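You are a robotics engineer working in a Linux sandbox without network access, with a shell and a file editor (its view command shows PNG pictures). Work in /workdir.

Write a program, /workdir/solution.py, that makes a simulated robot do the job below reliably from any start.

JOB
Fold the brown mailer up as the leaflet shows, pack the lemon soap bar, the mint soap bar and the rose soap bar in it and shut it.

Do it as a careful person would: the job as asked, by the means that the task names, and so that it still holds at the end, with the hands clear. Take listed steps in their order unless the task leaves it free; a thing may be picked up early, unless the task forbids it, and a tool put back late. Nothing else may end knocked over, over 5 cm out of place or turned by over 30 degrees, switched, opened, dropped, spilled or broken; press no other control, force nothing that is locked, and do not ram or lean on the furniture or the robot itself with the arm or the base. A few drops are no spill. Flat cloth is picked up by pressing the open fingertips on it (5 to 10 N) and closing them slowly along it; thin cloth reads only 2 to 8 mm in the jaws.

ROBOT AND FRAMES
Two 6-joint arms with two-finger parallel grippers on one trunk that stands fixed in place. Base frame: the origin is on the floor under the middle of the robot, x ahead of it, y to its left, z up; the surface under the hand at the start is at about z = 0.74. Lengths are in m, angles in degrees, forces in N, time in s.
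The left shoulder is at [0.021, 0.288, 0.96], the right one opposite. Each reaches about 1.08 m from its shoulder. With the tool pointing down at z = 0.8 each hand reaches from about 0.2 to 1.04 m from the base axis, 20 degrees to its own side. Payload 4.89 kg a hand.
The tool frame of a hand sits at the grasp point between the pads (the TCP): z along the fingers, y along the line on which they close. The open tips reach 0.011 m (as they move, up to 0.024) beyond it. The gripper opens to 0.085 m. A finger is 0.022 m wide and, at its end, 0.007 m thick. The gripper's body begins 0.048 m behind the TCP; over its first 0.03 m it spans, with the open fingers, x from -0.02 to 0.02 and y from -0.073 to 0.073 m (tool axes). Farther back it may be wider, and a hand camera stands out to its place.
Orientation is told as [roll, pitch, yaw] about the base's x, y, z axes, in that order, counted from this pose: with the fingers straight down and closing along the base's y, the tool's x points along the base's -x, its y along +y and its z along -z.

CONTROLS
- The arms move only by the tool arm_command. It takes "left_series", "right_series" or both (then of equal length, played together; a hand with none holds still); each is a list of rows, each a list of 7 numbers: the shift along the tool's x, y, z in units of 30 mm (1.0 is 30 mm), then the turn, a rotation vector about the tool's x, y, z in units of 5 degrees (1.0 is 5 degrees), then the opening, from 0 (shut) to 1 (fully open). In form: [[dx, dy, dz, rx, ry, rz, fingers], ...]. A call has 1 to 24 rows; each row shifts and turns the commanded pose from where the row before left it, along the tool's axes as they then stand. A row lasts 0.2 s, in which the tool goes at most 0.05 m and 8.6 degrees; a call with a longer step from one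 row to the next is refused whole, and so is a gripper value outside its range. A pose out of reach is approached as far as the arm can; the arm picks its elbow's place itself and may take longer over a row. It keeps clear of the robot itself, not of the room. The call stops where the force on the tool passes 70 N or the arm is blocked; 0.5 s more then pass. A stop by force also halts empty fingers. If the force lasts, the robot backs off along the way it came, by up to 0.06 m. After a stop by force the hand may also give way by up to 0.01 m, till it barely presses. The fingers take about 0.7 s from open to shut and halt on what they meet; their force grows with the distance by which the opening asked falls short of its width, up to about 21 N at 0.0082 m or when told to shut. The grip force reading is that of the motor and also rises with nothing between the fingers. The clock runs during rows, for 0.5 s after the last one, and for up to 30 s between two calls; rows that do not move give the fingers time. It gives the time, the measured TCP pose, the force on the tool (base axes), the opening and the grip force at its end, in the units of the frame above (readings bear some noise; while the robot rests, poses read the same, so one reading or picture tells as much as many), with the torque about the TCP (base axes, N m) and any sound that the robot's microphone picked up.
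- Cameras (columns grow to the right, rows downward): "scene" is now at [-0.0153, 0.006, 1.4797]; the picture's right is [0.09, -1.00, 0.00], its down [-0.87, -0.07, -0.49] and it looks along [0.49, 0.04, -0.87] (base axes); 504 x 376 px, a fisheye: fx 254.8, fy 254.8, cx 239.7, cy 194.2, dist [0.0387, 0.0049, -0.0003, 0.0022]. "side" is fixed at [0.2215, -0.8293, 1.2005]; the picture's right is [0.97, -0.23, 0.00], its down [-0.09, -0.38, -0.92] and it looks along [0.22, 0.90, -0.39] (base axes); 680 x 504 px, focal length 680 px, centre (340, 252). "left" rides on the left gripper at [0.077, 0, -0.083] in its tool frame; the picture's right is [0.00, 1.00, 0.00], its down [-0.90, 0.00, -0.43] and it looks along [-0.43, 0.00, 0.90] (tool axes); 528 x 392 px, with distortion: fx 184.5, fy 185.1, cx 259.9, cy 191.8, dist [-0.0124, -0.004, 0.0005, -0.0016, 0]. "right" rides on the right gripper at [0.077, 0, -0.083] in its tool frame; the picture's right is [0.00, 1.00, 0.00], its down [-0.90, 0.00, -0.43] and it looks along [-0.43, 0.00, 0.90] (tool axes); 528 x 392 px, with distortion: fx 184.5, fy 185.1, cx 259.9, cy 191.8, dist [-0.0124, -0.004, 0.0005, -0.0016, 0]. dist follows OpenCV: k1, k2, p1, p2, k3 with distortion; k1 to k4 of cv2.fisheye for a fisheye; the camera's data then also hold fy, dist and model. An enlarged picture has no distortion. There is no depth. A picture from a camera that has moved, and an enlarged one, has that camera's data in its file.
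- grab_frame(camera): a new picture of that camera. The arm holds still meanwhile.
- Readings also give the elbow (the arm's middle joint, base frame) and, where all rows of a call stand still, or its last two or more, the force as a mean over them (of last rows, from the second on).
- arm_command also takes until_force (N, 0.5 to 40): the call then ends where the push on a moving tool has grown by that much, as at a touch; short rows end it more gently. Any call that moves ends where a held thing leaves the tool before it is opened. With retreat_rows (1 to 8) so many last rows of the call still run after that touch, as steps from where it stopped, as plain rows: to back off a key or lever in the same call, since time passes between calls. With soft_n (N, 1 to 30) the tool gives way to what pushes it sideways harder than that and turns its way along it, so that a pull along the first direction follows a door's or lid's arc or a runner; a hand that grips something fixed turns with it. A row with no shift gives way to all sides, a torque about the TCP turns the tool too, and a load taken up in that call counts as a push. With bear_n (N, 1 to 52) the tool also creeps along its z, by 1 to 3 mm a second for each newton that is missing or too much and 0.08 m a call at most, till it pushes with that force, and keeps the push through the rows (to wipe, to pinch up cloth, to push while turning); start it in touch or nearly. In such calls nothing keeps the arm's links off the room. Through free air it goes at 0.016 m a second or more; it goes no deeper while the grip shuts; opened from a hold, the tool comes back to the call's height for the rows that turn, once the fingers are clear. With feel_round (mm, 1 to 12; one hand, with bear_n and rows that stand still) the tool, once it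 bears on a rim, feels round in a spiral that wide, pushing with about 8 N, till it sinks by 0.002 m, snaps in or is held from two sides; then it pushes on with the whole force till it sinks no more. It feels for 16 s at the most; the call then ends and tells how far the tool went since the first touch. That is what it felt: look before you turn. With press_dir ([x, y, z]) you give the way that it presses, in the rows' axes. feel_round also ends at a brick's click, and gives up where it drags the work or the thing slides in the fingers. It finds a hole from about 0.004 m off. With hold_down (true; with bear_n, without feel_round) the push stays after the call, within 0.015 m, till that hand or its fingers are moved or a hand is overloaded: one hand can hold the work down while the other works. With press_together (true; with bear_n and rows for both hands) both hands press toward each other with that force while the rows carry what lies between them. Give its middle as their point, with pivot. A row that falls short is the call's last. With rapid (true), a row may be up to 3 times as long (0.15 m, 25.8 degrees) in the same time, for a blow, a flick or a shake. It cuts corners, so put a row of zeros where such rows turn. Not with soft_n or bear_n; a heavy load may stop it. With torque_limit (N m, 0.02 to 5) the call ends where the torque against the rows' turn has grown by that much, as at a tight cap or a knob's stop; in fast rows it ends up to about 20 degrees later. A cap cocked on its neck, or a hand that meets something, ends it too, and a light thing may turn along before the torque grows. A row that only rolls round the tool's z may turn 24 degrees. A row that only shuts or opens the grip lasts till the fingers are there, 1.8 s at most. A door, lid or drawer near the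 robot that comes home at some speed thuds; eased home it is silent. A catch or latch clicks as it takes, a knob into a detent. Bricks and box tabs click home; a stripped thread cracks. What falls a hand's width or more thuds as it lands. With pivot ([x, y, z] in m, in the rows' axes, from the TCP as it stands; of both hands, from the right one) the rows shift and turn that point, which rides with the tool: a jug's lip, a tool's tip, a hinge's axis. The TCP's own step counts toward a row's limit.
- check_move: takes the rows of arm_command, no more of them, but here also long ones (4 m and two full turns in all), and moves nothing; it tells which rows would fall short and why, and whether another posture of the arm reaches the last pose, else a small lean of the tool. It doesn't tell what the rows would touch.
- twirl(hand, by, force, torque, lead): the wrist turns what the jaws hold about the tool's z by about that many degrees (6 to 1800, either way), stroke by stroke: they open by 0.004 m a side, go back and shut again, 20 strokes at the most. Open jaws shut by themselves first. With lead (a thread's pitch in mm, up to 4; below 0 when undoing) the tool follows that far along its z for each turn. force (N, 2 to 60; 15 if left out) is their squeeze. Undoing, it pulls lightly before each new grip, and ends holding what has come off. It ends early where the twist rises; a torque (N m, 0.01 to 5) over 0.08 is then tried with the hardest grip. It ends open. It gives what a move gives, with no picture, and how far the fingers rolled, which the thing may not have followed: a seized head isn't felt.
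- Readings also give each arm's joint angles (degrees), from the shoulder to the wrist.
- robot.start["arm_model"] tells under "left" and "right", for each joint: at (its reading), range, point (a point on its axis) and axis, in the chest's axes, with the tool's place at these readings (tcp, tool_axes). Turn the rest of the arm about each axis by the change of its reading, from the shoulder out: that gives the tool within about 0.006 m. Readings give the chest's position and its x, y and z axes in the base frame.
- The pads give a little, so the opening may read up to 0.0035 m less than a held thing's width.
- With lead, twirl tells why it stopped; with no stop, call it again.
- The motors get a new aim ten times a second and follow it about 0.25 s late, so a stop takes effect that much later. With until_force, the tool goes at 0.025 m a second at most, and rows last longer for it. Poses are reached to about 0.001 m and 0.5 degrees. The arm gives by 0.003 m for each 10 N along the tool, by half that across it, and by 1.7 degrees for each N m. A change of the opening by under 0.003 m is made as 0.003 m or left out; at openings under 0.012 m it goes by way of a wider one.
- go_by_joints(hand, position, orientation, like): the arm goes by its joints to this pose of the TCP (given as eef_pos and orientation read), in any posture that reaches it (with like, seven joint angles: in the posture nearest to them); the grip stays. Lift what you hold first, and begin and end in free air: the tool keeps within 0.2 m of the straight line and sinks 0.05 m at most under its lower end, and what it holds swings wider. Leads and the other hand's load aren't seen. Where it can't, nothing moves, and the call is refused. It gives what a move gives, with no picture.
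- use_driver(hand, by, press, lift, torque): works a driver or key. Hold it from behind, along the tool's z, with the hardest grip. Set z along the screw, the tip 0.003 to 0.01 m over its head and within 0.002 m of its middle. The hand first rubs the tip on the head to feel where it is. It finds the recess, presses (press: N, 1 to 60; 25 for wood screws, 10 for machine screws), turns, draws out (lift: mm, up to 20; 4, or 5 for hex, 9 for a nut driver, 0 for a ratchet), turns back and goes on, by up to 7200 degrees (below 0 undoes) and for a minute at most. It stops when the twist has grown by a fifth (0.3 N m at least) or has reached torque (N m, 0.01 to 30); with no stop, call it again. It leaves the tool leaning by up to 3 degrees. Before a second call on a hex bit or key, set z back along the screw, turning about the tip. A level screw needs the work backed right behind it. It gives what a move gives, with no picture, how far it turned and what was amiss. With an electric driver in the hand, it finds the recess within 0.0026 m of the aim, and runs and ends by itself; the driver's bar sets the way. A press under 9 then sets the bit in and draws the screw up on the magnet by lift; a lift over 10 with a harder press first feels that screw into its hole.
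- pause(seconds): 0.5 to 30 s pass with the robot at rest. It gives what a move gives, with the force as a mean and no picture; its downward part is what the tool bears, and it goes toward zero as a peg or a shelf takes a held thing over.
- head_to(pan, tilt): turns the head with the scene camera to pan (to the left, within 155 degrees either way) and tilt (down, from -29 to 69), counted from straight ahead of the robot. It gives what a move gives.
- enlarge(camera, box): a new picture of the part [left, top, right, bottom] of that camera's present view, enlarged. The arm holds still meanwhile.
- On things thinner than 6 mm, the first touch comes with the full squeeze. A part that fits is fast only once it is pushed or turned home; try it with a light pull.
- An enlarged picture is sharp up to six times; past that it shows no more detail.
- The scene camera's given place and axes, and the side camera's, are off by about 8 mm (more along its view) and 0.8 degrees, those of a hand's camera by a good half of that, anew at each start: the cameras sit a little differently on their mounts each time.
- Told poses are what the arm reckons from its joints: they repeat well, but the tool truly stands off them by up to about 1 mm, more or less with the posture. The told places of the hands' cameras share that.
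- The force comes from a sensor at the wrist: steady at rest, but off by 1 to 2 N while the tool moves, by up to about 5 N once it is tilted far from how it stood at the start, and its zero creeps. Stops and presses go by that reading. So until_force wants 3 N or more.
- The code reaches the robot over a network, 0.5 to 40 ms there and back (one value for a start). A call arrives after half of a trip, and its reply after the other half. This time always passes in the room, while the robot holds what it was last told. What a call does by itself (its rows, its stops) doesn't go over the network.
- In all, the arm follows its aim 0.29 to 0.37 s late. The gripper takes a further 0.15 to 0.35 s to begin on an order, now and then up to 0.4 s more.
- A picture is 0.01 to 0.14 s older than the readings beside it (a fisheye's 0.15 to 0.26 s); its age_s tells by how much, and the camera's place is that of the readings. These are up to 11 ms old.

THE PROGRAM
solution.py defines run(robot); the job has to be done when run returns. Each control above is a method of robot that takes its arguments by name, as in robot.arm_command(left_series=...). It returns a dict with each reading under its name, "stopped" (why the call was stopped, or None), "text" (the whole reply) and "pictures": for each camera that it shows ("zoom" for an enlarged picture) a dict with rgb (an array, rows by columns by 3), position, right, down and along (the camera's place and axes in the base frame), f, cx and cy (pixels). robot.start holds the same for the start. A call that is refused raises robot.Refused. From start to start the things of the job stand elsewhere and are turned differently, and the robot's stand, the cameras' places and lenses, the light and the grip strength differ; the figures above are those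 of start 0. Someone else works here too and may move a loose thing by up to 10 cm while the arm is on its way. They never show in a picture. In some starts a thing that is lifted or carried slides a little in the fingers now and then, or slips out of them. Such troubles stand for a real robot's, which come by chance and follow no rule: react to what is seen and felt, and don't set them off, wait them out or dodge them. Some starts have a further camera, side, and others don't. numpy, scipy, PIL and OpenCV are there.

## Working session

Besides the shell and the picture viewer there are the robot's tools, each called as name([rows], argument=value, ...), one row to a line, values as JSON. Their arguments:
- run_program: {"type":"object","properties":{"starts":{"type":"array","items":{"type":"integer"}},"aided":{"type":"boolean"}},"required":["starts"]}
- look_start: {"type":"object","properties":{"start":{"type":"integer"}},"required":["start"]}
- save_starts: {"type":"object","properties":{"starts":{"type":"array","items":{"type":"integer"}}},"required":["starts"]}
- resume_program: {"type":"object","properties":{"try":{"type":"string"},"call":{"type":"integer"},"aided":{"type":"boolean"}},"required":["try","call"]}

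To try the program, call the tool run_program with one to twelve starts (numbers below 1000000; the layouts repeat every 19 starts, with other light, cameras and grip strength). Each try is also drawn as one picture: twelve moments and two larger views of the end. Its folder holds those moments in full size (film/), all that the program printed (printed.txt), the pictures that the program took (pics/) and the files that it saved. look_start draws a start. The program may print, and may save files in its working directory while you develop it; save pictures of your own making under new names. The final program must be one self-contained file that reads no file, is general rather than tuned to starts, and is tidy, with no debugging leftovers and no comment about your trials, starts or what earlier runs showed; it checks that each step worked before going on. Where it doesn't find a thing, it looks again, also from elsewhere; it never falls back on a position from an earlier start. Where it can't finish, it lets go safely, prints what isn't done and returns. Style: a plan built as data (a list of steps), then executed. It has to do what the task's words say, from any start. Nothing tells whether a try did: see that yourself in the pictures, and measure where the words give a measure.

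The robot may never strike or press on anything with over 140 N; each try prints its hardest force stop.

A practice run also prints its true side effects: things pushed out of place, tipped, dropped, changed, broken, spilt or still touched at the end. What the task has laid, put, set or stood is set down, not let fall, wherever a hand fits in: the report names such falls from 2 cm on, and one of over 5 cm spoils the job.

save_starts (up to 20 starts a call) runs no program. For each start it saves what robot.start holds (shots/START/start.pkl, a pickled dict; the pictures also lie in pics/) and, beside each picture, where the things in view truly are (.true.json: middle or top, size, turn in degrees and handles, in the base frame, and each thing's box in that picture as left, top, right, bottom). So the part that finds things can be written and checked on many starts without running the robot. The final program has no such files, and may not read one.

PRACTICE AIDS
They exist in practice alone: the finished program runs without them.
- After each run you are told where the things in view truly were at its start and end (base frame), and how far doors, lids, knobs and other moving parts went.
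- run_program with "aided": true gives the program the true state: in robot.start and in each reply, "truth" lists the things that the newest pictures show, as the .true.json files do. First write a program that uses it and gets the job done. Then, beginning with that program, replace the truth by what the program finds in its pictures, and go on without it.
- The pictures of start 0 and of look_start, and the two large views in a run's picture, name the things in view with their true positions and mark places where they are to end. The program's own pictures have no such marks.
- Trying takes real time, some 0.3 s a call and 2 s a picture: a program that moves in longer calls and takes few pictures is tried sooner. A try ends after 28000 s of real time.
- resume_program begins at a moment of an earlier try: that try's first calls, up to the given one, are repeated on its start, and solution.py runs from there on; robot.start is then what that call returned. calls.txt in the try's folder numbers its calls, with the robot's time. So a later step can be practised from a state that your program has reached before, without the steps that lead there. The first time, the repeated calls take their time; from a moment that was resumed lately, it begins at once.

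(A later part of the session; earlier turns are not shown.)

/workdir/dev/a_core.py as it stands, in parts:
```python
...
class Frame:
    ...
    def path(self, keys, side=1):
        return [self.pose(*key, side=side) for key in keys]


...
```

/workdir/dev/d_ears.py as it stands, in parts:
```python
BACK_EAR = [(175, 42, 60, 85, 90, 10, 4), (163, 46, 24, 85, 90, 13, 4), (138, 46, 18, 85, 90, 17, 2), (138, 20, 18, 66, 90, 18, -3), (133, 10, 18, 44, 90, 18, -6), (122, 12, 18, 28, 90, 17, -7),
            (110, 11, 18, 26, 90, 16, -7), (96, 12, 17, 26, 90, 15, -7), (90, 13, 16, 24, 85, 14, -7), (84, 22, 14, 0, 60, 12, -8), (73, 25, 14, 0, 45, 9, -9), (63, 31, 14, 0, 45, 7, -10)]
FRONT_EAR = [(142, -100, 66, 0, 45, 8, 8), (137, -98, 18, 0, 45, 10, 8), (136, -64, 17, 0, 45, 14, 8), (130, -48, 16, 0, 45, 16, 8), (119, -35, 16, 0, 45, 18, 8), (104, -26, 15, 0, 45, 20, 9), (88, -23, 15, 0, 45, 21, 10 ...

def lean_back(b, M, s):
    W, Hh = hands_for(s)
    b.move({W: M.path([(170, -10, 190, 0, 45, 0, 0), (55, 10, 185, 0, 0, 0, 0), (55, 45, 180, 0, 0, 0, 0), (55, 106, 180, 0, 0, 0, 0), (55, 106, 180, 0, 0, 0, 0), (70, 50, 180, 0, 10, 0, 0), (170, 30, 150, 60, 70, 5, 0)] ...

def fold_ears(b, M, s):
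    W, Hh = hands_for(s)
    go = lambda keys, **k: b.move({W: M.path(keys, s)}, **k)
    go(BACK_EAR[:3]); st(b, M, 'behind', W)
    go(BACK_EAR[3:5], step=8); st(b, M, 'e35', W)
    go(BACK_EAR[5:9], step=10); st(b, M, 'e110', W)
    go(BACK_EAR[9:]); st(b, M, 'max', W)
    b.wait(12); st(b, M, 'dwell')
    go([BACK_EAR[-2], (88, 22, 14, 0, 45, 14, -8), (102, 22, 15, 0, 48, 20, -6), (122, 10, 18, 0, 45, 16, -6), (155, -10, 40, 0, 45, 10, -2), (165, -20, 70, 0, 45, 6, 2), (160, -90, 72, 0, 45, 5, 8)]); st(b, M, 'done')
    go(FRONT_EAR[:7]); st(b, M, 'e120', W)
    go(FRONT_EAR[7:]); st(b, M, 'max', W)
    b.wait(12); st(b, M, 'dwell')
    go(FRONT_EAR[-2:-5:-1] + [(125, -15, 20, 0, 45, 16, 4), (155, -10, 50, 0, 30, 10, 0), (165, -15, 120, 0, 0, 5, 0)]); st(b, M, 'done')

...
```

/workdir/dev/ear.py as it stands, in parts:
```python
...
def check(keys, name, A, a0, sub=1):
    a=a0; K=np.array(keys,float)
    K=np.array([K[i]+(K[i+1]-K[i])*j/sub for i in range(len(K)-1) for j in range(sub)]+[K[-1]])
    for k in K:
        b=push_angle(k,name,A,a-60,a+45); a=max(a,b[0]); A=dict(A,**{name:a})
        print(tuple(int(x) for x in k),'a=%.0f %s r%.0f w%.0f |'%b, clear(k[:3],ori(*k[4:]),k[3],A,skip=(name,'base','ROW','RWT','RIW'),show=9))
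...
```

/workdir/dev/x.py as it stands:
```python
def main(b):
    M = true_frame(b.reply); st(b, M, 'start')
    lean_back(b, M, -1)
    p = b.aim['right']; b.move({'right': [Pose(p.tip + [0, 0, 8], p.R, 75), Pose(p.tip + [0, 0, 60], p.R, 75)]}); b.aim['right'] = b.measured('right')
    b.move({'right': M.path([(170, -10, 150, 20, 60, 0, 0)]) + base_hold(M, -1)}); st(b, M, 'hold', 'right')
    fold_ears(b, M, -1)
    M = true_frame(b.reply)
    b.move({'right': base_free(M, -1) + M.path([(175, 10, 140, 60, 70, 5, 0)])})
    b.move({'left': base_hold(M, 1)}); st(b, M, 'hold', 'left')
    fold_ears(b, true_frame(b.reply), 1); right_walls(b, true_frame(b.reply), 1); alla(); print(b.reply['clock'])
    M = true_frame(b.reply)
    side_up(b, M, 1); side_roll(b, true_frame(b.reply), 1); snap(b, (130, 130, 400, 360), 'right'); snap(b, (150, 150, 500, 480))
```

View /workdir/pics/m.png

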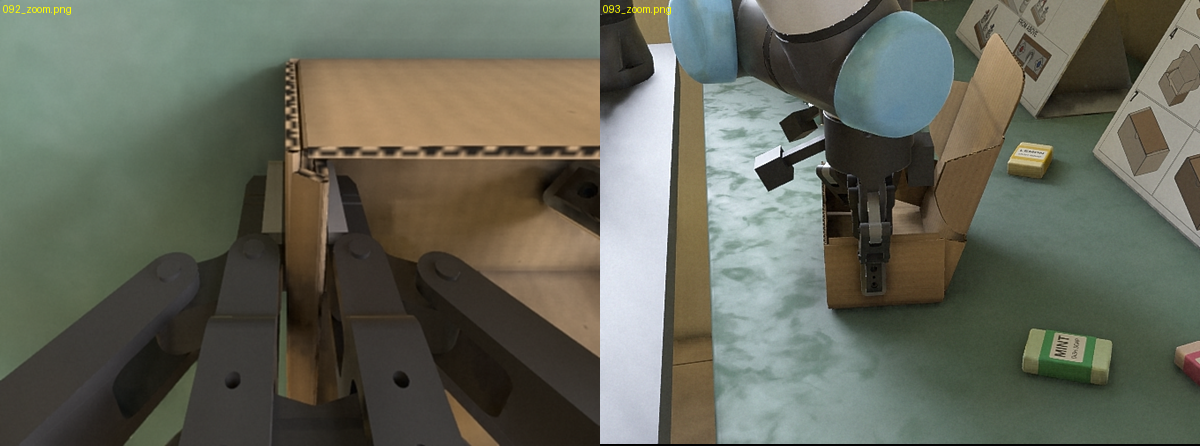

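```bash
cd /workdir; python3 - <<'E'
s=open('dev/d_ears.py').read()
i=s.index('BACK_EAR = ['); j=s.index('FRONT_EAR = [')
s=s[:i]+'''BACK_EAR = [(175, 36, 60, 85, 90, 10, -4), (163, 38, 24, 85, 90, 13, -7), (138, 38, 18, 85, 90, 18, -8), (138, 18, 22, 66, 90, 18, -12), (132, 8, 26, 42, 90, 13, -18), (122, 9, 29, 28, 90, 7, -21),
            (110, 9, 32, 26, 90, 5, -21), (96, 10, 32, 26, 90, 5, -21), (90, 11, 31, 24, 85, 6, -21), (85, 20, 22, 0, 58, 10, -20), (74, 23, 14, 0, 45, 10, -19), (63, 30, 13, 0, 45, 8, -20)]
'''+s[j:]
i=s.index('def lean_back'); j=s.index('def fold_ears')
s=s[:i]+s[j:]
s=s.replace("(88, 22, 14, 0, 45, 14, -8), (102, 22, 15, 0, 48, 20, -6), (122, 10, 18, 0, 45, 16, -6), (155, -10, 40, 0, 45, 10, -2)","(88, 21, 14, 0, 45, 14, -17), (102, 20, 16, 0, 48, 14, -16), (122, 8, 20, 0, 45, 12, -12), (155, -10, 40, 0, 45, 8, -4)")
open('dev/d_ears.py','w').write(s)
s=open('dev/x.py').read()
s=s.replace("    lean_back(b, M, -1)\n","")
open('dev/x.py','w').write(s)
E
cat > dev/t.py <<'E'
import sys; sys.path.insert(0,'dev')
from ear import *
exec(open('dev/d_ears.py').read())
A=dict(FW=89,BW=90,RBE=-15,RFE=-15); check(BACK_EAR[1:],'RBE',A,-15,2)
A=dict(FW=80,BW=72,RBE=-15,RFE=-15); check(BACK_EAR[1:4],'RBE',A,-15); check(BACK_EAR[-2:],'RBE',A,130)
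E
python3 dev/t.py | sed 's/| low.*k=/k/'; dev/mk
```

```text
(163, 38, 24, 85, 90, 13, -7) a=-99  r0 w0 | RLW/block:5 k213
(150, 38, 21, 85, 90, 15, -7) a=-99  r0 w0 | RLW/block:6 k213
(138, 38, 18, 85, 90, 18, -8) a=-34 pad- r49 w29 | RLW/body:5 k213
(138, 28, 20, 75, 90, 18, -10) a=-11 pad- r48 w47 | RLW/palm:8 k230
(138, 18, 22, 66, 90, 18, -12) a=8 pad- r45 w48 |  k248
(135, 13, 24, 54, 90, 15, -15) a=24 pad- r44 w50 | RLW/link-:7 k250
(132, 8, 26, 42, 90, 13, -18) a=40 pad- r46 w49 | RFE/link+:8 k253
(127, 8, 27, 35, 90, 10, -19) a=49 pad- r43 w49 | RFE/link+:6 k240
(122, 9, 29, 28, 90, 7, -21) a=58 pad- r43 w51 | RFE/link+:6 k227
(116, 9, 30, 27, 90, 6, -21) a=66 pad- r40 w52 | RFE/link+:6 k217
(110, 9, 32, 26, 90, 5, -21) a=76 pad- r38 w54 | RFE/link+:6 FW/link+:8 k207
(103, 9, 32, 26, 90, 5, -21) a=88 pad- r30 w38 | FW/link+:3 RFE/link+:5 k199
(96, 10, 32, 26, 90, 5, -21) a=104 pad- r23 w40 | FW/link+:3 RFE/link+:4 k192
(93, 10, 31, 25, 87, 5, -21) a=109 pad- r23 w40 | FW/link+:3 RFE/link+:5 k191
(90, 11, 31, 24, 85, 6, -21) a=114 pad- r24 w39 | FW/link+:3 RFE/link+:5 k189
(87, 15, 26, 12, 71, 8, -20) a=114 pad- r23 w33 | FW/link+:5 RFE/link+:7 RLW/link-:8 k190
(85, 20, 22, 0, 58, 10, -20) a=121 pad+ r36 w24 | RLW/link-:6 k190
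(79, 21, 18, 0, 51, 10, -19) a=131 pad+ r37 w21 | RLW/link-:6 k182
(74, 23, 14, 0, 45, 10, -19) a=140 pad- r25 w19 | RLW/link-:7 k173
(68, 26, 13, 0, 45, 9, -19) a=154 pad- r27 w18 | RLW/link-:5 L/block:8 k162
(63, 30, 13, 0, 45, 8, -20) a=164 pad- r31 w18 | RLW/link-:2 L/block:5 BW/pad-:8 k151
(163, 38, 24, 85, 90, 13, -7) a=-99  r0 w0 |  k213
(138, 38, 18, 85, 90, 18, -8) a=-13 pad- r46 w43 |  k213
(138, 18, 22, 66, 90, 18, -12) a=25 pad- r49 w48 |  k248
(74, 23, 14, 0, 45, 10, -19) a=136 pad+ r41 w17 |  k173
(63, 30, 13, 0, 45, 8, -20) a=156 pad- r33 w18 |  k151
```

resume_program(try="031_start0", call=24, aided=true)

```text
start 0: the program ran to its end; ended at 218 s after 38 calls; force stops 0; side effects: parcel is still touched; parcel right side is still touched; parcel right inner is still touched; picture: runs/038_start0/film.png
truly, at the start (base frame, m): brown mailer middle [0.353, -0.044, 0.741], turned -96.0 degrees; lemon soap bar middle [0.58, 0.125, 0.748], turned -33.0 degrees; brown mailer inside top [0.357, -0.044, 0.743], turned -96.0 degrees; mint soap bar middle [0.478, -0.254, 0.748], turned 62.0 degrees; rose soap bar middle [0.59, -0.301, 0.748], turned -170.0 degrees; filter housing middle [0.565, -0.503, 0.789], turned -90.0 degrees; blue button middle [0.52, 0.23, 0.747], turned -90.0 degrees; red ringed valve middle [0.45, 0.23, 0.774], turned -90.0 degrees; brown mailer left lid wing middle [0.528, 0.044, 0.741], turned to 0.0 degrees (shut 90.0, open 0.0); filter housing middle [0.475, -0.503, 0.789], turned -90.0 degrees; brown mailer left back ear middle [0.446, 0.06, 0.741], turned to 0.0 degrees (shut 90.0, open 0.0); red button middle [0.52, 0.288, 0.747], turned -90.0 degrees; blue ringed valve middle [0.45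, 0.288, 0.774], turned -90.0 degrees; brown mailer left inner wall middle [0.373, 0.149, 0.741], turned to -0.0 degrees (shut 90.0, open 0.0); brown mailer left wall top middle [0.37, 0.115, 0.741], turned to -0.0 degrees (shut 90.0, open 0.0); brown mailer left outer wall middle [0.366, 0.081, 0.741], turned to -0.0 degrees (shut 90.0, open 0.0)
truly, at the end (base frame, m): brown mailer middle [0.356, -0.042, 0.741], turned -95.0 degrees; lemon soap bar middle [0.58, 0.125, 0.748], turned -33.0 degrees; brown mailer inside top [0.36, -0.042, 0.743], turned -95.0 degrees; mint soap bar middle [0.478, -0.254, 0.748], turned 62.0 degrees; rose soap bar middle [0.59, -0.301, 0.748], turned -170.0 degrees; brown mailer right inner wall middle [0.348, -0.12, 0.782], turned to 135.5 degrees (shut 90.0, open 0.0); brown mailer right outer wall middle [0.347, -0.134, 0.773], turned to 90.4 degrees (shut 90.0, open 0.0); brown mailer right wall top middle [0.347, -0.133, 0.808], turned to 21.9 degrees (shut 90.0, open 0.0); brown mailer right front ear middle [0.318, -0.128, 0.772], turned to 90.0 degrees (shut 90.0, open 0.0); brown mailer right back ear middle [0.377, -0.134, 0.772], turned to 90.0 degrees (shut 90.0, open 0.0); brown mailer front wall middle [0.304, -0.037, 0.773], turned to 89.1 degrees (shut 90.0, open 0.0); brown mailer back wall middle [0.408, -0.047, 0.773], turned to 87.8 degrees (shut 90.0, open 0.0); brown mailer left front ear middle [0.335, 0.05, 0.772], turned to 90.5 degrees (shut 90.0, open 0.0); brown mailer left back ear middle [0.394, 0.044, 0.772], turned to 92.7 degrees (shut 90.0, open 0.0); brown mailer right lid wing middle [0.401, -0.152, 0.854], turned to 0.3 degrees (shut 90.0, open 0.0); brown mailer left outer wall middle [0.368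, 0.083, 0.742], turned to 0.0 degrees (shut 90.0, open 0.0)
truly, parts that move: brown mailer left lid wing turns from 90 (shut) to 0 (open) degrees: 0 at the start, 0 to 0.3 on the way, 0.3 at the end; brown mailer left back ear turns from 90 (shut) to 0 (open) degrees: 0 at the start, -12.5 to 156.5 on the way, 92.7 at the end; brown mailer left inner wall turns from 90 (shut) to 0 (open) degrees: -0 at the start, -0 to -0 on the way, -0 at the end; brown mailer left wall top turns from 90 (shut) to 0 (open) degrees: -0 at the start, -0 to 0.3 on the way, 0.3 at the end; brown mailer left outer wall turns from 90 (shut) to 0 (open) degrees: -0 at the start, -0 to 0.1 on the way, 0 at the end; brown mailer right inner wall turns from 90 (shut) to 0 (open) degrees: 0.5 at the start, 0.3 to 135.5 on the way, 135.5 at the end; brown mailer right wall top turns from 90 (shut) to 0 (open) degrees: -0.5 at the start, -0.5 to 21.9 on the way, 21.9 at the end; brown mailer right outer wall turns from 90 (shut) to 0 (open) degrees: -0 at the start, -0.1 to 90.4 on the way, 90.4 at the end
```

```bash
cd /workdir; dev/l; dev/m
```

```text
runs/038_start0
start | LBE=-12 M0.0,0.0/0.0 RBE=-12 RFE=-18
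hold | r 20.7,1.1,5.3 F 3,-4,23 | BW=87 FW=88 LFE=-18
behind | l -138.3,37.0,18.0 F -1,0,-2 w85.0 | 
e35 | l -132.6,7.7,25.7 F -1,3,-1 w42.3 | BW=94 LBE=36
e110 | l -90.3,10.2,30.7 F -1,1,-1 w23.2 | BW=86 LBE=109
max | l -63.4,28.8,13.1 F -1,-0,-1 | BW=81 LBE=156
dwell | 
done | LBE=93
e120 | l -88.4,-23.5,15.1 F -2,-0,-0 | FW=90 LFE=114
max | l -61.4,-27.3,14.9 F -1,-0,-1 | BW=80 FW=82 LBE=96 LFE=153
dwell | 
done | FW=81 LBE=93 LFE=91
hold | l -20.9,1.1,5.0 F -4,-4,22 | 
behind | r 138.0,37.3,18.0 F 1,-0,0 w85.0 | 
e35 | r 132.1,8.3,26.1 F 2,1,-3 w42.1 | BW=93 RBE=37
e110 | r 90.7,10.8,31.5 F 3,0,-1 w22.8 | BW=82 RBE=108
max | r 63.7,30.7,12.8 F 2,-2,-1 | BW=78 RBE=157
dwell | BW=77
done | RBE=94
e120 | r 88.1,-22.7,15.5 F 2,1,0 | FW=88 RFE=115
max | r 61.4,-26.1,15.3 F 1,0,0 | FW=82 RFE=152
dwell | 
done | FW=81 RFE=90
front up | r 60.3,-61.3,52.4 F 1,-2,-0 | FW=93
back up | r 40.8,56.8,51.6 F -1,1,2 | BW=92 FW=89
done | BW=88
ALL BW=88 FW=89 LBE=93 LFE=91 RBE=94 RFE=90
199.6
hold | l -21.5,0.8,5.0 F -1,-2,24 | 
edge | r 232.8,-12.1,0.5 F 5,-1,4 | 
curl | r 206.2,-11.7,52.4 F 7,1,6 | RIW=43 RWT=10
off | RIW=17 RWT=0
mid | r 150.5,-11.6,93.2 F 1,1,1 | M-3.6,0.1/0.1 RIW=46 ROW=37 RWT=14
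up | r 53.7,-11.3,92.3 F 1,1,1 | l -23.5,0.7,4.9 F -6,-2,24 | RIW=51 ROW=90
a(54, 112, 92) | r 83.4,-11.3,92.5 F -1,1,2 w57.5 | M-0.1,-0.1/0.1
a(48, 108, 64) | r 79.0,-11.8,64.1 F 1,2,2 w60.7 | RIW=87
a(53, 97, 46) | r 75.7,-11.5,46.3 F -0,1,1 w43.9 | RIW=112 RWT=12
TROUBLE stopped: stopped in row 4 (right hand): the held thing left the tool; the commanded pose is now the measured one
at | l -20.2,0.3,5.7 F 0,-1,2 | r 82.0,-11.5,24.8 F 1,-0,3 w23.9 | RBE=90 RIW=136 RWT=22
ALL BW=88 FW=89 LBE=93 LFE=91 RBE=90 RFE=90 RIW=136 ROW=90 RWT=22
END 217.6
62 217.6 s arm_command
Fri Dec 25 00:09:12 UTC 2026
```

```bash
cd /workdir; ls; ls dev; cat dev/mk; cat dev/a_core.py dev/b_dbg.py
```

```text
dev
pics
runs
shots
solution.py
start0
a_core.py
b_dbg.py
c_walls.py
cam.py
d_ears.py
e_side.py
ear.py
geo.py
l
lay.py
m
mk
mont.py
old
opt.py
t.py
top.py
x.py
#!/bin/bash
cd /workdir; cat dev/[a-w]_*.py dev/x.py > solution.py; python3 -m pyflakes solution.py 2>/dev/null | grep -i undefined; python3 -c "import ast;ast.parse(open('solution.py').read())"
from collections import namedtuple

import cv2
import numpy as np
from scipy.spatial.transform import Rotation

HANDS = ('left', 'right')
DOWN = np.diag([-1., 1., -1.])
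CARD = 2.7

Pose = namedtuple('Pose', 'tip R width')


class Trouble(Exception):
    """A step did not go as it should."""


def rot(axis, degrees):
    return Rotation.from_euler(axis, degrees, degrees=True).as_matrix()


def cos_sin(degrees):
    return np.cos(np.radians(degrees)), np.sin(np.radians(degrees))


def tip_length(width):
    """How far the fingertips reach beyond the TCP at this opening (mm)."""
    return np.sqrt(57.15 ** 2 - (width / 2 - 5.4) ** 2) - 32.9


def tcp_of(pose):
    return pose.tip - pose.R[:, 2] * tip_length(pose.width)


class Frame:
    """Axes on the bench: u to the mailer's right, v toward its lid, w up."""

    def __init__(self, x, y, z, yaw):
        self.origin = np.array([x, y, z], float)
        self.yaw = yaw
        self.R = rot('z', yaw)

    def point(self, u, v, w=0.):
        return self.origin + self.R @ np.array([u, v, w], float)

    def local(self, point):
        return (np.asarray(point) - self.origin) @ self.R

    def pose(self, u, v, w, width=0., spin=0., lean_u=0., lean_v=0., side=1):
        R = self.R @ rot('y', side * lean_u) @ rot('x', -lean_v) @ rot('z', 90 + side * spin) @ DOWN
        return Pose(self.point(side * u, v, w), R, width)

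    def path(self, keys, side=1):
        return [self.pose(*key, side=side) for key in keys]


class Arms:
    def __init__(self, robot):
        self.robot = robot
        self.reply = robot.start
        self.aim = {hand: self.measured(hand) for hand in HANDS}

    def measured(self, hand):
        R = rot('xyz', self.reply[hand + '_orientation']) @ DOWN
        width = float(np.clip(self.reply[hand + '_grip_width'] * 1000, 0, 85))
        return Pose(np.array(self.reply[hand + '_eef_pos']) * 1000 + R[:, 2] * tip_length(width), R, width)

    def force(self, hand):
        return np.array(self.reply[hand + '_force'])

    def wait(self, seconds):
        self.reply = self.robot.pause(seconds=seconds)

    @staticmethod
    def between(a, b, n):
        turn = Rotation.from_matrix(a.R.T @ b.R).as_rotvec()
        return [Pose(a.tip + (b.tip - a.tip) * t, a.R @ Rotation.from_rotvec(turn * t).as_matrix(),
                     a.width + (b.width - a.width) * t) for t in np.arange(1, n + 1) / n]

    def sample(self, hand, way, step):
        poses, a = [], self.aim[hand]
        for b in way:
            turn = np.degrees(Rotation.from_matrix(a.R.T @ b.R).magnitude())
            n = max(np.linalg.norm(b.tip - a.tip) / step, turn / min(8, 3 + step / 4), abs(b.width - a.width) / 22, 1)
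            poses += self.between(a, b, int(np.ceil(n - 1e-6)))
            a = b
        return poses

    def move(self, ways, step=36., **options):
        tracks = {hand: self.sample(hand, way, step) for hand, way in ways.items() if way}
        length = max(map(len, tracks.values()))
        for first in range(0, length, 24):
            series = {}
            for hand, track in tracks.items():
                rows = []
                for i in range(first, min(first + 24, length)):
                    a, b = self.aim[hand], track[min(i, len(track) - 1)]
                    shift = a.R.T @ (tcp_of(b) - tcp_of(a)) / 30
                    turn = Rotation.from_matrix(a.R.T @ b.R).as_rotvec(degrees=True) / 5
                    opening = track[min(i + 1, len(track) - 1)].width / 85
                    rows.append([*map(float, shift), *map(float, turn), float(np.clip(opening, 0, 1))])
                    self.aim[hand] = b
                series[hand + '_series'] = rows
            self.reply = self.robot.arm_command(**series, **options)
            if self.reply['stopped']:
                raise Trouble('stopped: ' + self.reply['stopped'][:150])
            if 'out of reach' in self.reply['text']:
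                raise Trouble('short: ' + str([l for l in self.reply['text'].split('\n') if 'out of reach' in l])[:300])
import time, traceback
np.set_printoptions(precision=1, suppress=True, linewidth=200)
_log = open('log.txt', 'w')
def print(*a): _log.write(' '.join(str(x) for x in a) + '\n'); _log.flush()
PIV = {'left outer wall': (-93, 0), 'right outer wall': (93, 0), 'back wall': (0, 51.7), 'front wall': (0, -51.7)}
CEN = {'left lid wing': (-105.5, 164.2), 'right lid wing': (105.5, 164.2), 'left back ear': (-112.7, 81.5), 'right back ear': (112.7, 81.5), 'left front ear': (-112.7, -81.5), 'right front ear': (112.7, -81.5),
       'left inner wall': (-193.8, 0), 'right inner wall': (193.8, 0), 'left wall top': (-159.7, 0), 'right wall top': (159.7, 0), 'left outer wall': (-124.7, 0), 'right outer wall': (124.7, 0), 'tuck flap': (0, 242.3), 'lid': (0, 164.4), 'back wall': (0, 83.2), 'front wall': (0, -82.5)}
def true_frame(rep):
    A, B = [], []; yaw0 = None
    for t in rep['truth']:
        n = t['name'][13:]
        if t['name'] == 'brown mailer': A.append((0, 0)); B.append(t['centre'][:2]); yaw0 = t['yaw']
        if t['name'].startswith('brown mailer '):
            if n in PIV: A.append(PIV[n]); B.append(t['pivot'][:2])
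            if n in CEN and t['centre'][2] < .7425: A.append(CEN[n]); B.append(t['centre'][:2])
    A = np.array(A, float); B = np.array(B) * 1000; a, b_ = A - A.mean(0), B - B.mean(0)
    yaw = np.degrees(np.arctan2((a[:, 0] * b_[:, 1] - a[:, 1] * b_[:, 0]).sum(), (a * b_).sum())) if len(A) > 2 else yaw0
    o = B.mean(0) - rot('z', yaw)[:2, :2] @ A.mean(0)
    return Frame(o[0], o[1], 740, yaw)
_seen = {}
def angles(rep, M=None):
    out = []
    for t in rep.get('truth', []):
        if t['name'] == 'brown mailer':
            if M is not None:
                T = true_frame(rep); d = M.local(T.origin); k = 'M'; val = '%.1f,%.1f/%.1f' % (d[0], d[1], (T.yaw - M.yaw + 180) % 360 - 180) + ('/t%s' % t['tilt'] if t['tilt'] else '') + ('/z%d' % round(t['centre'][2] * 1000) if t['centre'][2] > .7425 else '')
                v = np.array([d[0], d[1], (T.yaw - M.yaw) * 2, t['tilt'], t['centre'][2] * 500])
                if k not in _seen or np.abs(v - _seen[k]).max() > .9: out.append('M' + val); _seen[k] = v
        elif 'now' in t and 'mailer' in t['name']:
            k = ''.join(w[0] for w in t['name'].split()[2:]).upper()
            if abs(t['now'] - _seen.get(k, 0)) > .9: out.append(k + '=%.0f' % t['now']); _seen[k] = t['now']
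    return ' '.join(sorted(out))
def st(b, M, tag, hs=()):
    s = tag
    for h in ([hs] if isinstance(hs, str) else hs):
        p = b.measured(h)
        s += ' | %s %.1f,%.1f,%.1f F %.0f,%.0f,%.0f' % (h[0], *M.local(p.tip), *(b.force(h) @ M.R)) + (' w%.1f' % p.width if p.width > 1 else '')
    print(s, '|', angles(b.reply, M), *[l[:140] for l in b.reply['text'].split('\n') if any(w in l.lower() for w in ('sound', 'heard', 'click', 'thud'))])
def ang(b, name):
    for t in b.reply['truth']:
        if t['name'] == 'brown mailer ' + name: return t['now']
def snap(b, box=(170, 150, 510, 480), cam='side'):
    print('   snap', angles(b.robot.enlarge(camera=cam, box=list(box))))
def alla(): print('ALL', ' '.join('%s=%.0f' % (k, v) for k, v in sorted(_seen.items()) if k != 'M' and abs(v) > .9))
def run(robot):
    b = Arms(robot)
    try: main(b)
    except Trouble as e: print('TROUBLE', e); st(b, true_frame(b.reply), 'at', HANDS)
    alla(); print('END', b.reply['clock'])
def resync(b, h):
    p = b.aim[h]; b.move({h: [Pose(p.tip + [0, 0, 6], p.R, p.width), Pose(p.tip + [0, 0, 35], p.R, p.width)]}); b.aim[h] = b.measured(h)
```

```bash
cd /workdir; cat dev/c_walls.py dev/d_ears.py dev/e_side.py dev/x.py; cat dev/l dev/m
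```

```text
def hands_for(side):
    return ('right', 'left') if side > 0 else ('left', 'right')

def press_keys(u, v, rest, depth, top=40):
    return [(u, v, w, *rest) for w in (top, 14, 9, 6, 3.5, 0, -depth)]

def finger(u, v, w, sign, spin, lean):
    """closed finger that stands on the `sign` side of v and has its near bottom edge at (v, w); lean is toward that side"""
    c, s = cos_sin(lean)
    half = 7 if spin else 11
    return (u, v + sign * half * c, w - half * s, 0, spin, 0, sign * lean)

def on_face(angle, along):
    c, s = cos_sin(angle)
    return along * c + 1.35 * s, 1.35 + along * s - 1.35 * c

def arc(r, a): return (r * cos_sin(a)[0], r * cos_sin(a)[1])

def lift_edge(b, M, hand, key, L, side, want=11):
    go = lambda pts, **k: b.move({hand: M.path([key(*p) for p in pts], side)}, **k)
    push = lambda: abs((b.force(hand) @ M.R)[1])
    low = -1.
    r = L - 4
    go([(L + 5, 25), (L + 5, 7), (L + 5, 3), (L + 5, 1), (L + 5, low), (L + 4, low), (L + 1, low), (L - 1, low), (r, low)]); st(b, M, 'edge', hand)
    go([(r, 0.5), (r, 2.5), (r, 5)]); st(b, M, 'raised', hand)
    r -= np.clip((want - push()) / 2.5, -2, 3)
    go([arc(r, a) for a in (6, 13, 21, 29, 36)]); st(b, M, 'lifted %.1f' % (L - r), hand)
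    go([arc(r + 1, 26), arc(r + 3, 16), (L + 4, 12), (L + 4, 3.5)]); st(b, M, 'off')

def front_wall(b, M, s):
    W, Hh = hands_for(s); L = 61.5; U = 28
    key = lambda r, w, lean=-4: finger(U, -51.7 - r, w, -1, 0, lean)
    go = lambda pts, **k: b.move({W: M.path([key(*p) for p in pts], s)}, **k)
    rest = (0, 0, -25, 15)
    b.move({Hh: M.path([(-40, 40, 150, *rest)] + press_keys(18, 28, rest, 8), s), W: M.path([(140, -100, 200, 0, 0, 0, 4), key(L + 5, 100), key(L + 5, 30)], s)}); st(b, M, 'hold', Hh)
    lift_edge(b, M, W, key, L, s)
    def face(a):
        c, n = cos_sin(a)
        return (L * c + 1.35 * n - np.interp(a, [45, 70], [2, 0]), max(3, L * n - np.interp(a, [55, 90], [7, 14])))
    over = [(*on_face(a, 48), l) for a, l in ((105, 0), (120, 3), (135, 8), (146, 10), (156, 10))]
    go([face(a) for a in (9, 18, 28, 40, 52, 64, 77, 90)] + over); st(b, M, 'over', (W, Hh))
    b.wait(12); st(b, M, 'dwell', W)
    go(over[-2::-1] + [(*on_face(90, 48), 3), (*on_face(72, 48), 3), (35, 60, 0), (40, 110, 0)]); st(b, M, 'back')
    b.move({Hh: M.path([(18, 28, 15, *rest), (-20, 60, 60, *rest)], s), W: M.path([(150, -20, 130, 0, 30, 0, 0)], s)}); st(b, M, 'free')

def flap_hold(M, s, depth=7):
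    return M.path([(192, 0, 110, 56, 90, 5, 0)] + press_keys(192, 0, (56, 90, 5, 0), depth), s)

def back_wall(b, M, s):
    W, Hh = hands_for(s); L = 57; U = -10
    key = lambda r, w, lean=-8: finger(U, 214.2 + r, w, 1, 90, lean)
    rest = (0, 0, -28, -14)
    b.move({Hh: M.path([(U - 10, 132, 60, *rest)] + press_keys(U - 10, 132, rest, 7), s), W: M.path([(170, 150, 130, 0, 70, 0, 0), (110, 260, 110, 0, 90, 0, -8), key(L + 5, 70), key(L + 5, 30)], s)}); st(b, M, 'hold', Hh)
    lift_edge(b, M, W, key, L, s)
    go = lambda keys, **k: b.move({W: M.path(keys, s)}, **k)
    pad = lambda r, w, width: (U, 214.2 + r - width / 2, w, width, 90, 0, 0)
    go([key(L + 4, 30)] + [pad(L + 5, 36, 70)] * 2 + [pad(L + 5, 12, 70), pad(L + 4, 4.5, 70)]
       + [pad(arc(L, a)[0] - 1, max(4.5, arc(L, a)[1] - 7), 70) for a in (10, 20, 32, 45, 58)] + [pad(arc(L, 70)[0], 42, 50), pad(arc(L, 78)[0], 36, 25)] + [pad(0, 33, 0)] * 3); st(b, M, 'pinch', W)
    b.move({Hh: M.path([(U - 10, 132, 20, *rest), (-150, 70, 110, 30, -45, -10, 0)], s) + flap_hold(M, -s)}); st(b, M, 'rehold', Hh)
    def pull(a, width=0, up=0): x, w = arc(162.5, a); return (U, 51.7 + x, w + 33 + up, width, 90, 0, 0)
    go([pull(a) for a in (3, 10, 20, 30, 40, 50, 60, 70, 80, 90, 100, 110, 120, 130, 136)]); st(b, M, 'pulled', (W, Hh))
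    b.wait(4)
    go([pull(a) for a in (125, 115, 105, 95, 85, 77)] + [pull(77, 30)] * 3 + [pull(77, 30, 45)]); st(b, M, 'free')
    key = lambda r, w, lean: finger(U, 51.7 + r, w, 1, 90, lean)
    over = [key(*on_face(a, 48), l) for a, l in ((66, 38), (80, 36), (92, 32), (106, 24), (122, 15), (136, 8), (146, 5), (157, 5))]
    go([(U, 150, 235, 0, 90, 0, 0), (U, 175, 150, 0, 90, 0, 15), (U, 140, 60, 0, 90, 0, 25)] + over[:2]); st(b, M, 'behind', W)
    go(over[2:]); st(b, M, 'over', (W, Hh))
    b.wait(12); st(b, M, 'dwell', W)
    go(over[-2:0:-1] + [(U, 125, 60, 0, 90, 0, 20), (U + 20, 150, 80, 0, 90, 0, 5)]); st(b, M, 'back')
    go([(200, 150, 110, 0, 90, 0, 0), (210, 20, 130, 0, 90, 0, 0)]); st(b, M, 'free')
BACK_EAR = [(175, 36, 60, 85, 90, 10, -4), (163, 38, 24, 85, 90, 13, -7), (138, 38, 18, 85, 90, 18, -8), (138, 18, 22, 66, 90, 18, -12), (132, 8, 26, 42, 90, 13, -18), (122, 9, 29, 28, 90, 7, -21),
            (110, 9, 32, 26, 90, 5, -21), (96, 10, 32, 26, 90, 5, -21), (90, 11, 31, 24, 85, 6, -21), (85, 20, 22, 0, 58, 10, -20), (74, 23, 14, 0, 45, 10, -19), (63, 30, 13, 0, 45, 8, -20)]
FRONT_EAR = [(142, -100, 66, 0, 45, 8, 8), (137, -98, 18, 0, 45, 10, 8), (136, -64, 17, 0, 45, 14, 8), (130, -48, 16, 0, 45, 16, 8), (119, -35, 16, 0, 45, 18, 8), (104, -26, 15, 0, 45, 20, 9), (88, -23, 15, 0, 45, 21, 10), (74, -22, 15, 0, 45, 20, 11), (61, -26, 15, 0, 45, 18, 12)]

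def fold_ears(b, M, s):
    W, Hh = hands_for(s)
    go = lambda keys, **k: b.move({W: M.path(keys, s)}, **k)
    go(BACK_EAR[:3]); st(b, M, 'behind', W)
    go(BACK_EAR[3:5], step=8); st(b, M, 'e35', W)
    go(BACK_EAR[5:9], step=10); st(b, M, 'e110', W)
    go(BACK_EAR[9:]); st(b, M, 'max', W)
    b.wait(12); st(b, M, 'dwell')
    go([BACK_EAR[-2], (88, 21, 14, 0, 45, 14, -17), (102, 20, 16, 0, 48, 14, -16), (122, 8, 20, 0, 45, 12, -12), (155, -10, 40, 0, 45, 8, -4), (165, -20, 70, 0, 45, 6, 2), (160, -90, 72, 0, 45, 5, 8)]); st(b, M, 'done')
    go(FRONT_EAR[:7]); st(b, M, 'e120', W)
    go(FRONT_EAR[7:]); st(b, M, 'max', W)
    b.wait(12); st(b, M, 'dwell')
    go(FRONT_EAR[-2:-5:-1] + [(125, -15, 20, 0, 45, 16, 4), (155, -10, 50, 0, 30, 10, 0), (165, -15, 120, 0, 0, 5, 0)]); st(b, M, 'done')

def right_walls(b, M, s):
    W, Hh = hands_for(s)
    go = lambda keys, **k: b.move({W: M.path(keys, s)}, **k)
    key = lambda r, w, lean: finger(60, -51.7 - r, w, -1, 0, lean)
    go([(120, -100, 110, 0, 0, 0, 0), key(40, 90, 0), key(40, 50, 0)] + [key(*on_face(a, 52), 6) for a in (70, 80, 88, 93)]); st(b, M, 'front up', W)
    go([key(*on_face(80, 52), 6), key(25, 55, 0), key(25, 100, 0), (190, -40, 120, 0, 45, 0, 0)])
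    key = lambda r, w, lean: finger(40, 51.7 + r, w, 1, 90, lean)
    go([(205, 40, 110, 0, 90, 0, 0), (205, 190, 110, 0, 90, 0, 10), (100, 200, 75, 0, 90, 0, 25), (40, 170, 60, 0, 90, 0, 35)] + [key(*on_face(a, 54), l) for a, l in ((52, 44), (65, 40), (78, 34), (87, 32), (93, 32))]); st(b, M, 'back up', W)
    go([key(*on_face(80, 54), 32), (40, 125, 60, 0, 90, 0, 20), (60, 150, 80, 0, 90, 0, 5), (205, 150, 110, 0, 90, 0, 0), (210, 0, 110, 0, 45, 0, 0)]); st(b, M, 'done')
BASE_HOLD = (0, -37, -14, -7)
def base_hold(M, s, depth=4):
    return M.path([(-90, -20, 170, 0, -37, -8, -4), (-43, -10, 92, *BASE_HOLD), (-30, -4, 40, *BASE_HOLD)] + press_keys(-21, 1, BASE_HOLD, depth)[1:], s)
def base_free(M, s):
    return M.path([(-21, 1, 8, *BASE_HOLD), (-30, -4, 40, *BASE_HOLD), (-43, -10, 92, *BASE_HOLD), (-110, -20, 150, 0, -37, -8, -4)], s)

def side_up(b, M, s):
    W, Hh = hands_for(s); V = -12; L = 226.5
    go = lambda keys, **k: b.move({W: M.path(keys, s)}, **k)
    at = lambda u, w, lean=-6: (u + 7, V, w, 0, 0, lean, 0)
    b.move({W: M.path([at(200, 110), at(L + 7, 70), at(L + 7, 30)], s)}); st(b, M, 'hold', Hh)
    go([at(L + 7, 7), at(L + 6, 3), at(L + 5, 1), at(L + 4, 0), at(L + 1, 0), at(L - 1, 0), at(L - 2.5, 0)]); st(b, M, 'edge', W)
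    go([at(*p) for p in [(224, 1.5), (224, 3), (223.6, 6), (222.2, 12), (219, 22), (213, 33), (205, 44), (197, 51)]]); st(b, M, 'curl', W)
    go([at(*p) for p in [(210, 42), (222, 30), (232, 20), (234, 4)]]); st(b, M, 'off')
    go([at(*p) for p in [(222, 4), (218, 14), (211, 26)]] + [at(*p, 0) for p in [(203, 39), (193, 54), (179, 70), (162, 83), (143, 93)]]); st(b, M, 'mid', W)
    go([at(*p, 0) for p in [(123, 100), (100, 103), (80, 103), (62, 99), (47, 92)]]); st(b, M, 'up', (W, Hh))

def side_roll(b, M, s):
    W, Hh = hands_for(s); V = -12
    go = lambda keys, **k: b.move({W: M.path(keys, s)}, **k)
    ast = lambda ui, uo, w: ((ui + uo) / 2, V, w, uo - ui, 0, 0, 0)
    for pts in ([(54, 75, 92), (54, 95, 92), (54, 112, 92), (54, 112, 92)], [(49, 110, 78), (48, 108, 64)], [(50, 104, 54), (53, 97, 46)], [(62, 95, 34), (72, 95, 24)], [(78, 95, 18)], [(84, 95, 14)], [(89.6, 89.6, 14)] * 3):
        go([ast(*p) for p in pts], step=10); st(b, M, 'a%s' % (pts[-1],), W)
def main(b):
    M = true_frame(b.reply); st(b, M, 'start')
    p = b.aim['right']; b.move({'right': [Pose(p.tip + [0, 0, 8], p.R, 75), Pose(p.tip + [0, 0, 60], p.R, 75)]}); b.aim['right'] = b.measured('right')
    b.move({'right': M.path([(170, -10, 150, 20, 60, 0, 0)]) + base_hold(M, -1)}); st(b, M, 'hold', 'right')
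    fold_ears(b, M, -1)
    M = true_frame(b.reply)
    b.move({'right': base_free(M, -1) + M.path([(175, 10, 140, 60, 70, 5, 0)])})
    b.move({'left': base_hold(M, 1)}); st(b, M, 'hold', 'left')
    fold_ears(b, true_frame(b.reply), 1); right_walls(b, true_frame(b.reply), 1); alla(); print(b.reply['clock'])
    M = true_frame(b.reply)
    side_up(b, M, 1); side_roll(b, true_frame(b.reply), 1); snap(b, (130, 130, 400, 360), 'right'); snap(b, (150, 150, 500, 480))
#!/bin/bash
cd /workdir; for d in $(ls -d runs/* | tail -${1:-1}); do echo $d; cat $d/log.txt | cut -c1-${2:-300}; tail -1 $d/calls.txt | cut -c1-40; done; date
#!/bin/bash
cd /workdir; rm -f pics/m.png; d=$(ls -d runs/* | tail -1); f=$(ls $d/pics/*zoom.png 2>/dev/null); [ -z "$f" ] && f=$(ls $d/film/*.png | tail -2); python3 dev/mont.py pics/m.png ${1:-2} ${2:-600} $f
```

```bash
cd /workdir; dev/l 1 220; ls runs | tail -5; cat runs/038_start0/calls.txt | tail -16 | cut -c1-150; ls runs/038_start0 runs/038_start0/film
```

```text
runs/038_start0
start | LBE=-12 M0.0,0.0/0.0 RBE=-12 RFE=-18
hold | r 20.7,1.1,5.3 F 3,-4,23 | BW=87 FW=88 LFE=-18
behind | l -138.3,37.0,18.0 F -1,0,-2 w85.0 | 
e35 | l -132.6,7.7,25.7 F -1,3,-1 w42.3 | BW=94 LBE=36
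e110 | l -90.3,10.2,30.7 F -1,1,-1 w23.2 | BW=86 LBE=109
max | l -63.4,28.8,13.1 F -1,-0,-1 | BW=81 LBE=156
dwell | 
done | LBE=93
e120 | l -88.4,-23.5,15.1 F -2,-0,-0 | FW=90 LFE=114
max | l -61.4,-27.3,14.9 F -1,-0,-1 | BW=80 FW=82 LBE=96 LFE=153
dwell | 
done | FW=81 LBE=93 LFE=91
hold | l -20.9,1.1,5.0 F -4,-4,22 | 
behind | r 138.0,37.3,18.0 F 1,-0,0 w85.0 | 
e35 | r 132.1,8.3,26.1 F 2,1,-3 w42.1 | BW=93 RBE=37
e110 | r 90.7,10.8,31.5 F 3,0,-1 w22.8 | BW=82 RBE=108
max | r 63.7,30.7,12.8 F 2,-2,-1 | BW=78 RBE=157
dwell | BW=77
done | RBE=94
e120 | r 88.1,-22.7,15.5 F 2,1,0 | FW=88 RFE=115
max | r 61.4,-26.1,15.3 F 1,0,0 | FW=82 RFE=152
dwell | 
done | FW=81 RFE=90
front up | r 60.3,-61.3,52.4 F 1,-2,-0 | FW=93
back up | r 40.8,56.8,51.6 F -1,1,2 | BW=92 FW=89
done | BW=88
ALL BW=88 FW=89 LBE=93 LFE=91 RBE=94 RFE=90
199.6
hold | l -21.5,0.8,5.0 F -1,-2,24 | 
edge | r 232.8,-12.1,0.5 F 5,-1,4 | 
curl | r 206.2,-11.7,52.4 F 7,1,6 | RIW=43 RWT=10
off | RIW=17 RWT=0
mid | r 150.5,-11.6,93.2 F 1,1,1 | M-3.6,0.1/0.1 RIW=46 ROW=37 RWT=14
up | r 53.7,-11.3,92.3 F 1,1,1 | l -23.5,0.7,4.9 F -6,-2,24 | RIW=51 ROW=90
a(54, 112, 92) | r 83.4,-11.3,92.5 F -1,1,2 w57.5 | M-0.1,-0.1/0.1
a(48, 108, 64) | r 79.0,-11.8,64.1 F 1,2,2 w60.7 | RIW=87
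a(53, 97, 46) | r 75.7,-11.5,46.3 F -0,1,1 w43.9 | RIW=112 RWT=12
TROUBLE stopped: stopped in row 4 (right hand): the held thing left the tool; the commanded pose is now the measured one
at | l -20.2,0.3,5.7 F 0,-1,2 | r 82.0,-11.5,24.8 F 1,-0,3 w23.9 | RBE=90 RIW=136 RWT=22
ALL BW=88 FW=89 LBE=93 LFE=91 RBE=90 RFE=90 RIW=136 ROW=90 RWT=22
END 217.6
62 217.6 s arm_command
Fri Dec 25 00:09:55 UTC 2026
034_start0
035_start0
036_start0
037_start0
038_start0
47 181.9 s pause
48 184.7 s arm_command
49 187.5 s arm_command
50 190.3 s arm_command
51 195.8 s arm_command
52 199.6 s arm_command
53 202.2 s arm_command
54 204.2 s arm_command
55 206.4 s arm_command
56 207.8 s arm_command
57 210.0 s arm_command
58 211.7 s arm_command
59 213.1 s arm_command
60 214.5 s arm_command
61 215.7 s arm_command
62 217.6 s arm_command
runs/038_start0:
calls.txt
film
film.png
log.txt
printed.txt
solution.py

runs/038_start0/film:
00_84s.png
01_93s.png
02_99s.png
03_113s.png
04_132s.png
05_141s.png
06_163s.png
07_182s.png
08_196s.png
09_206s.png
10_218s.png
11_218s.png
```

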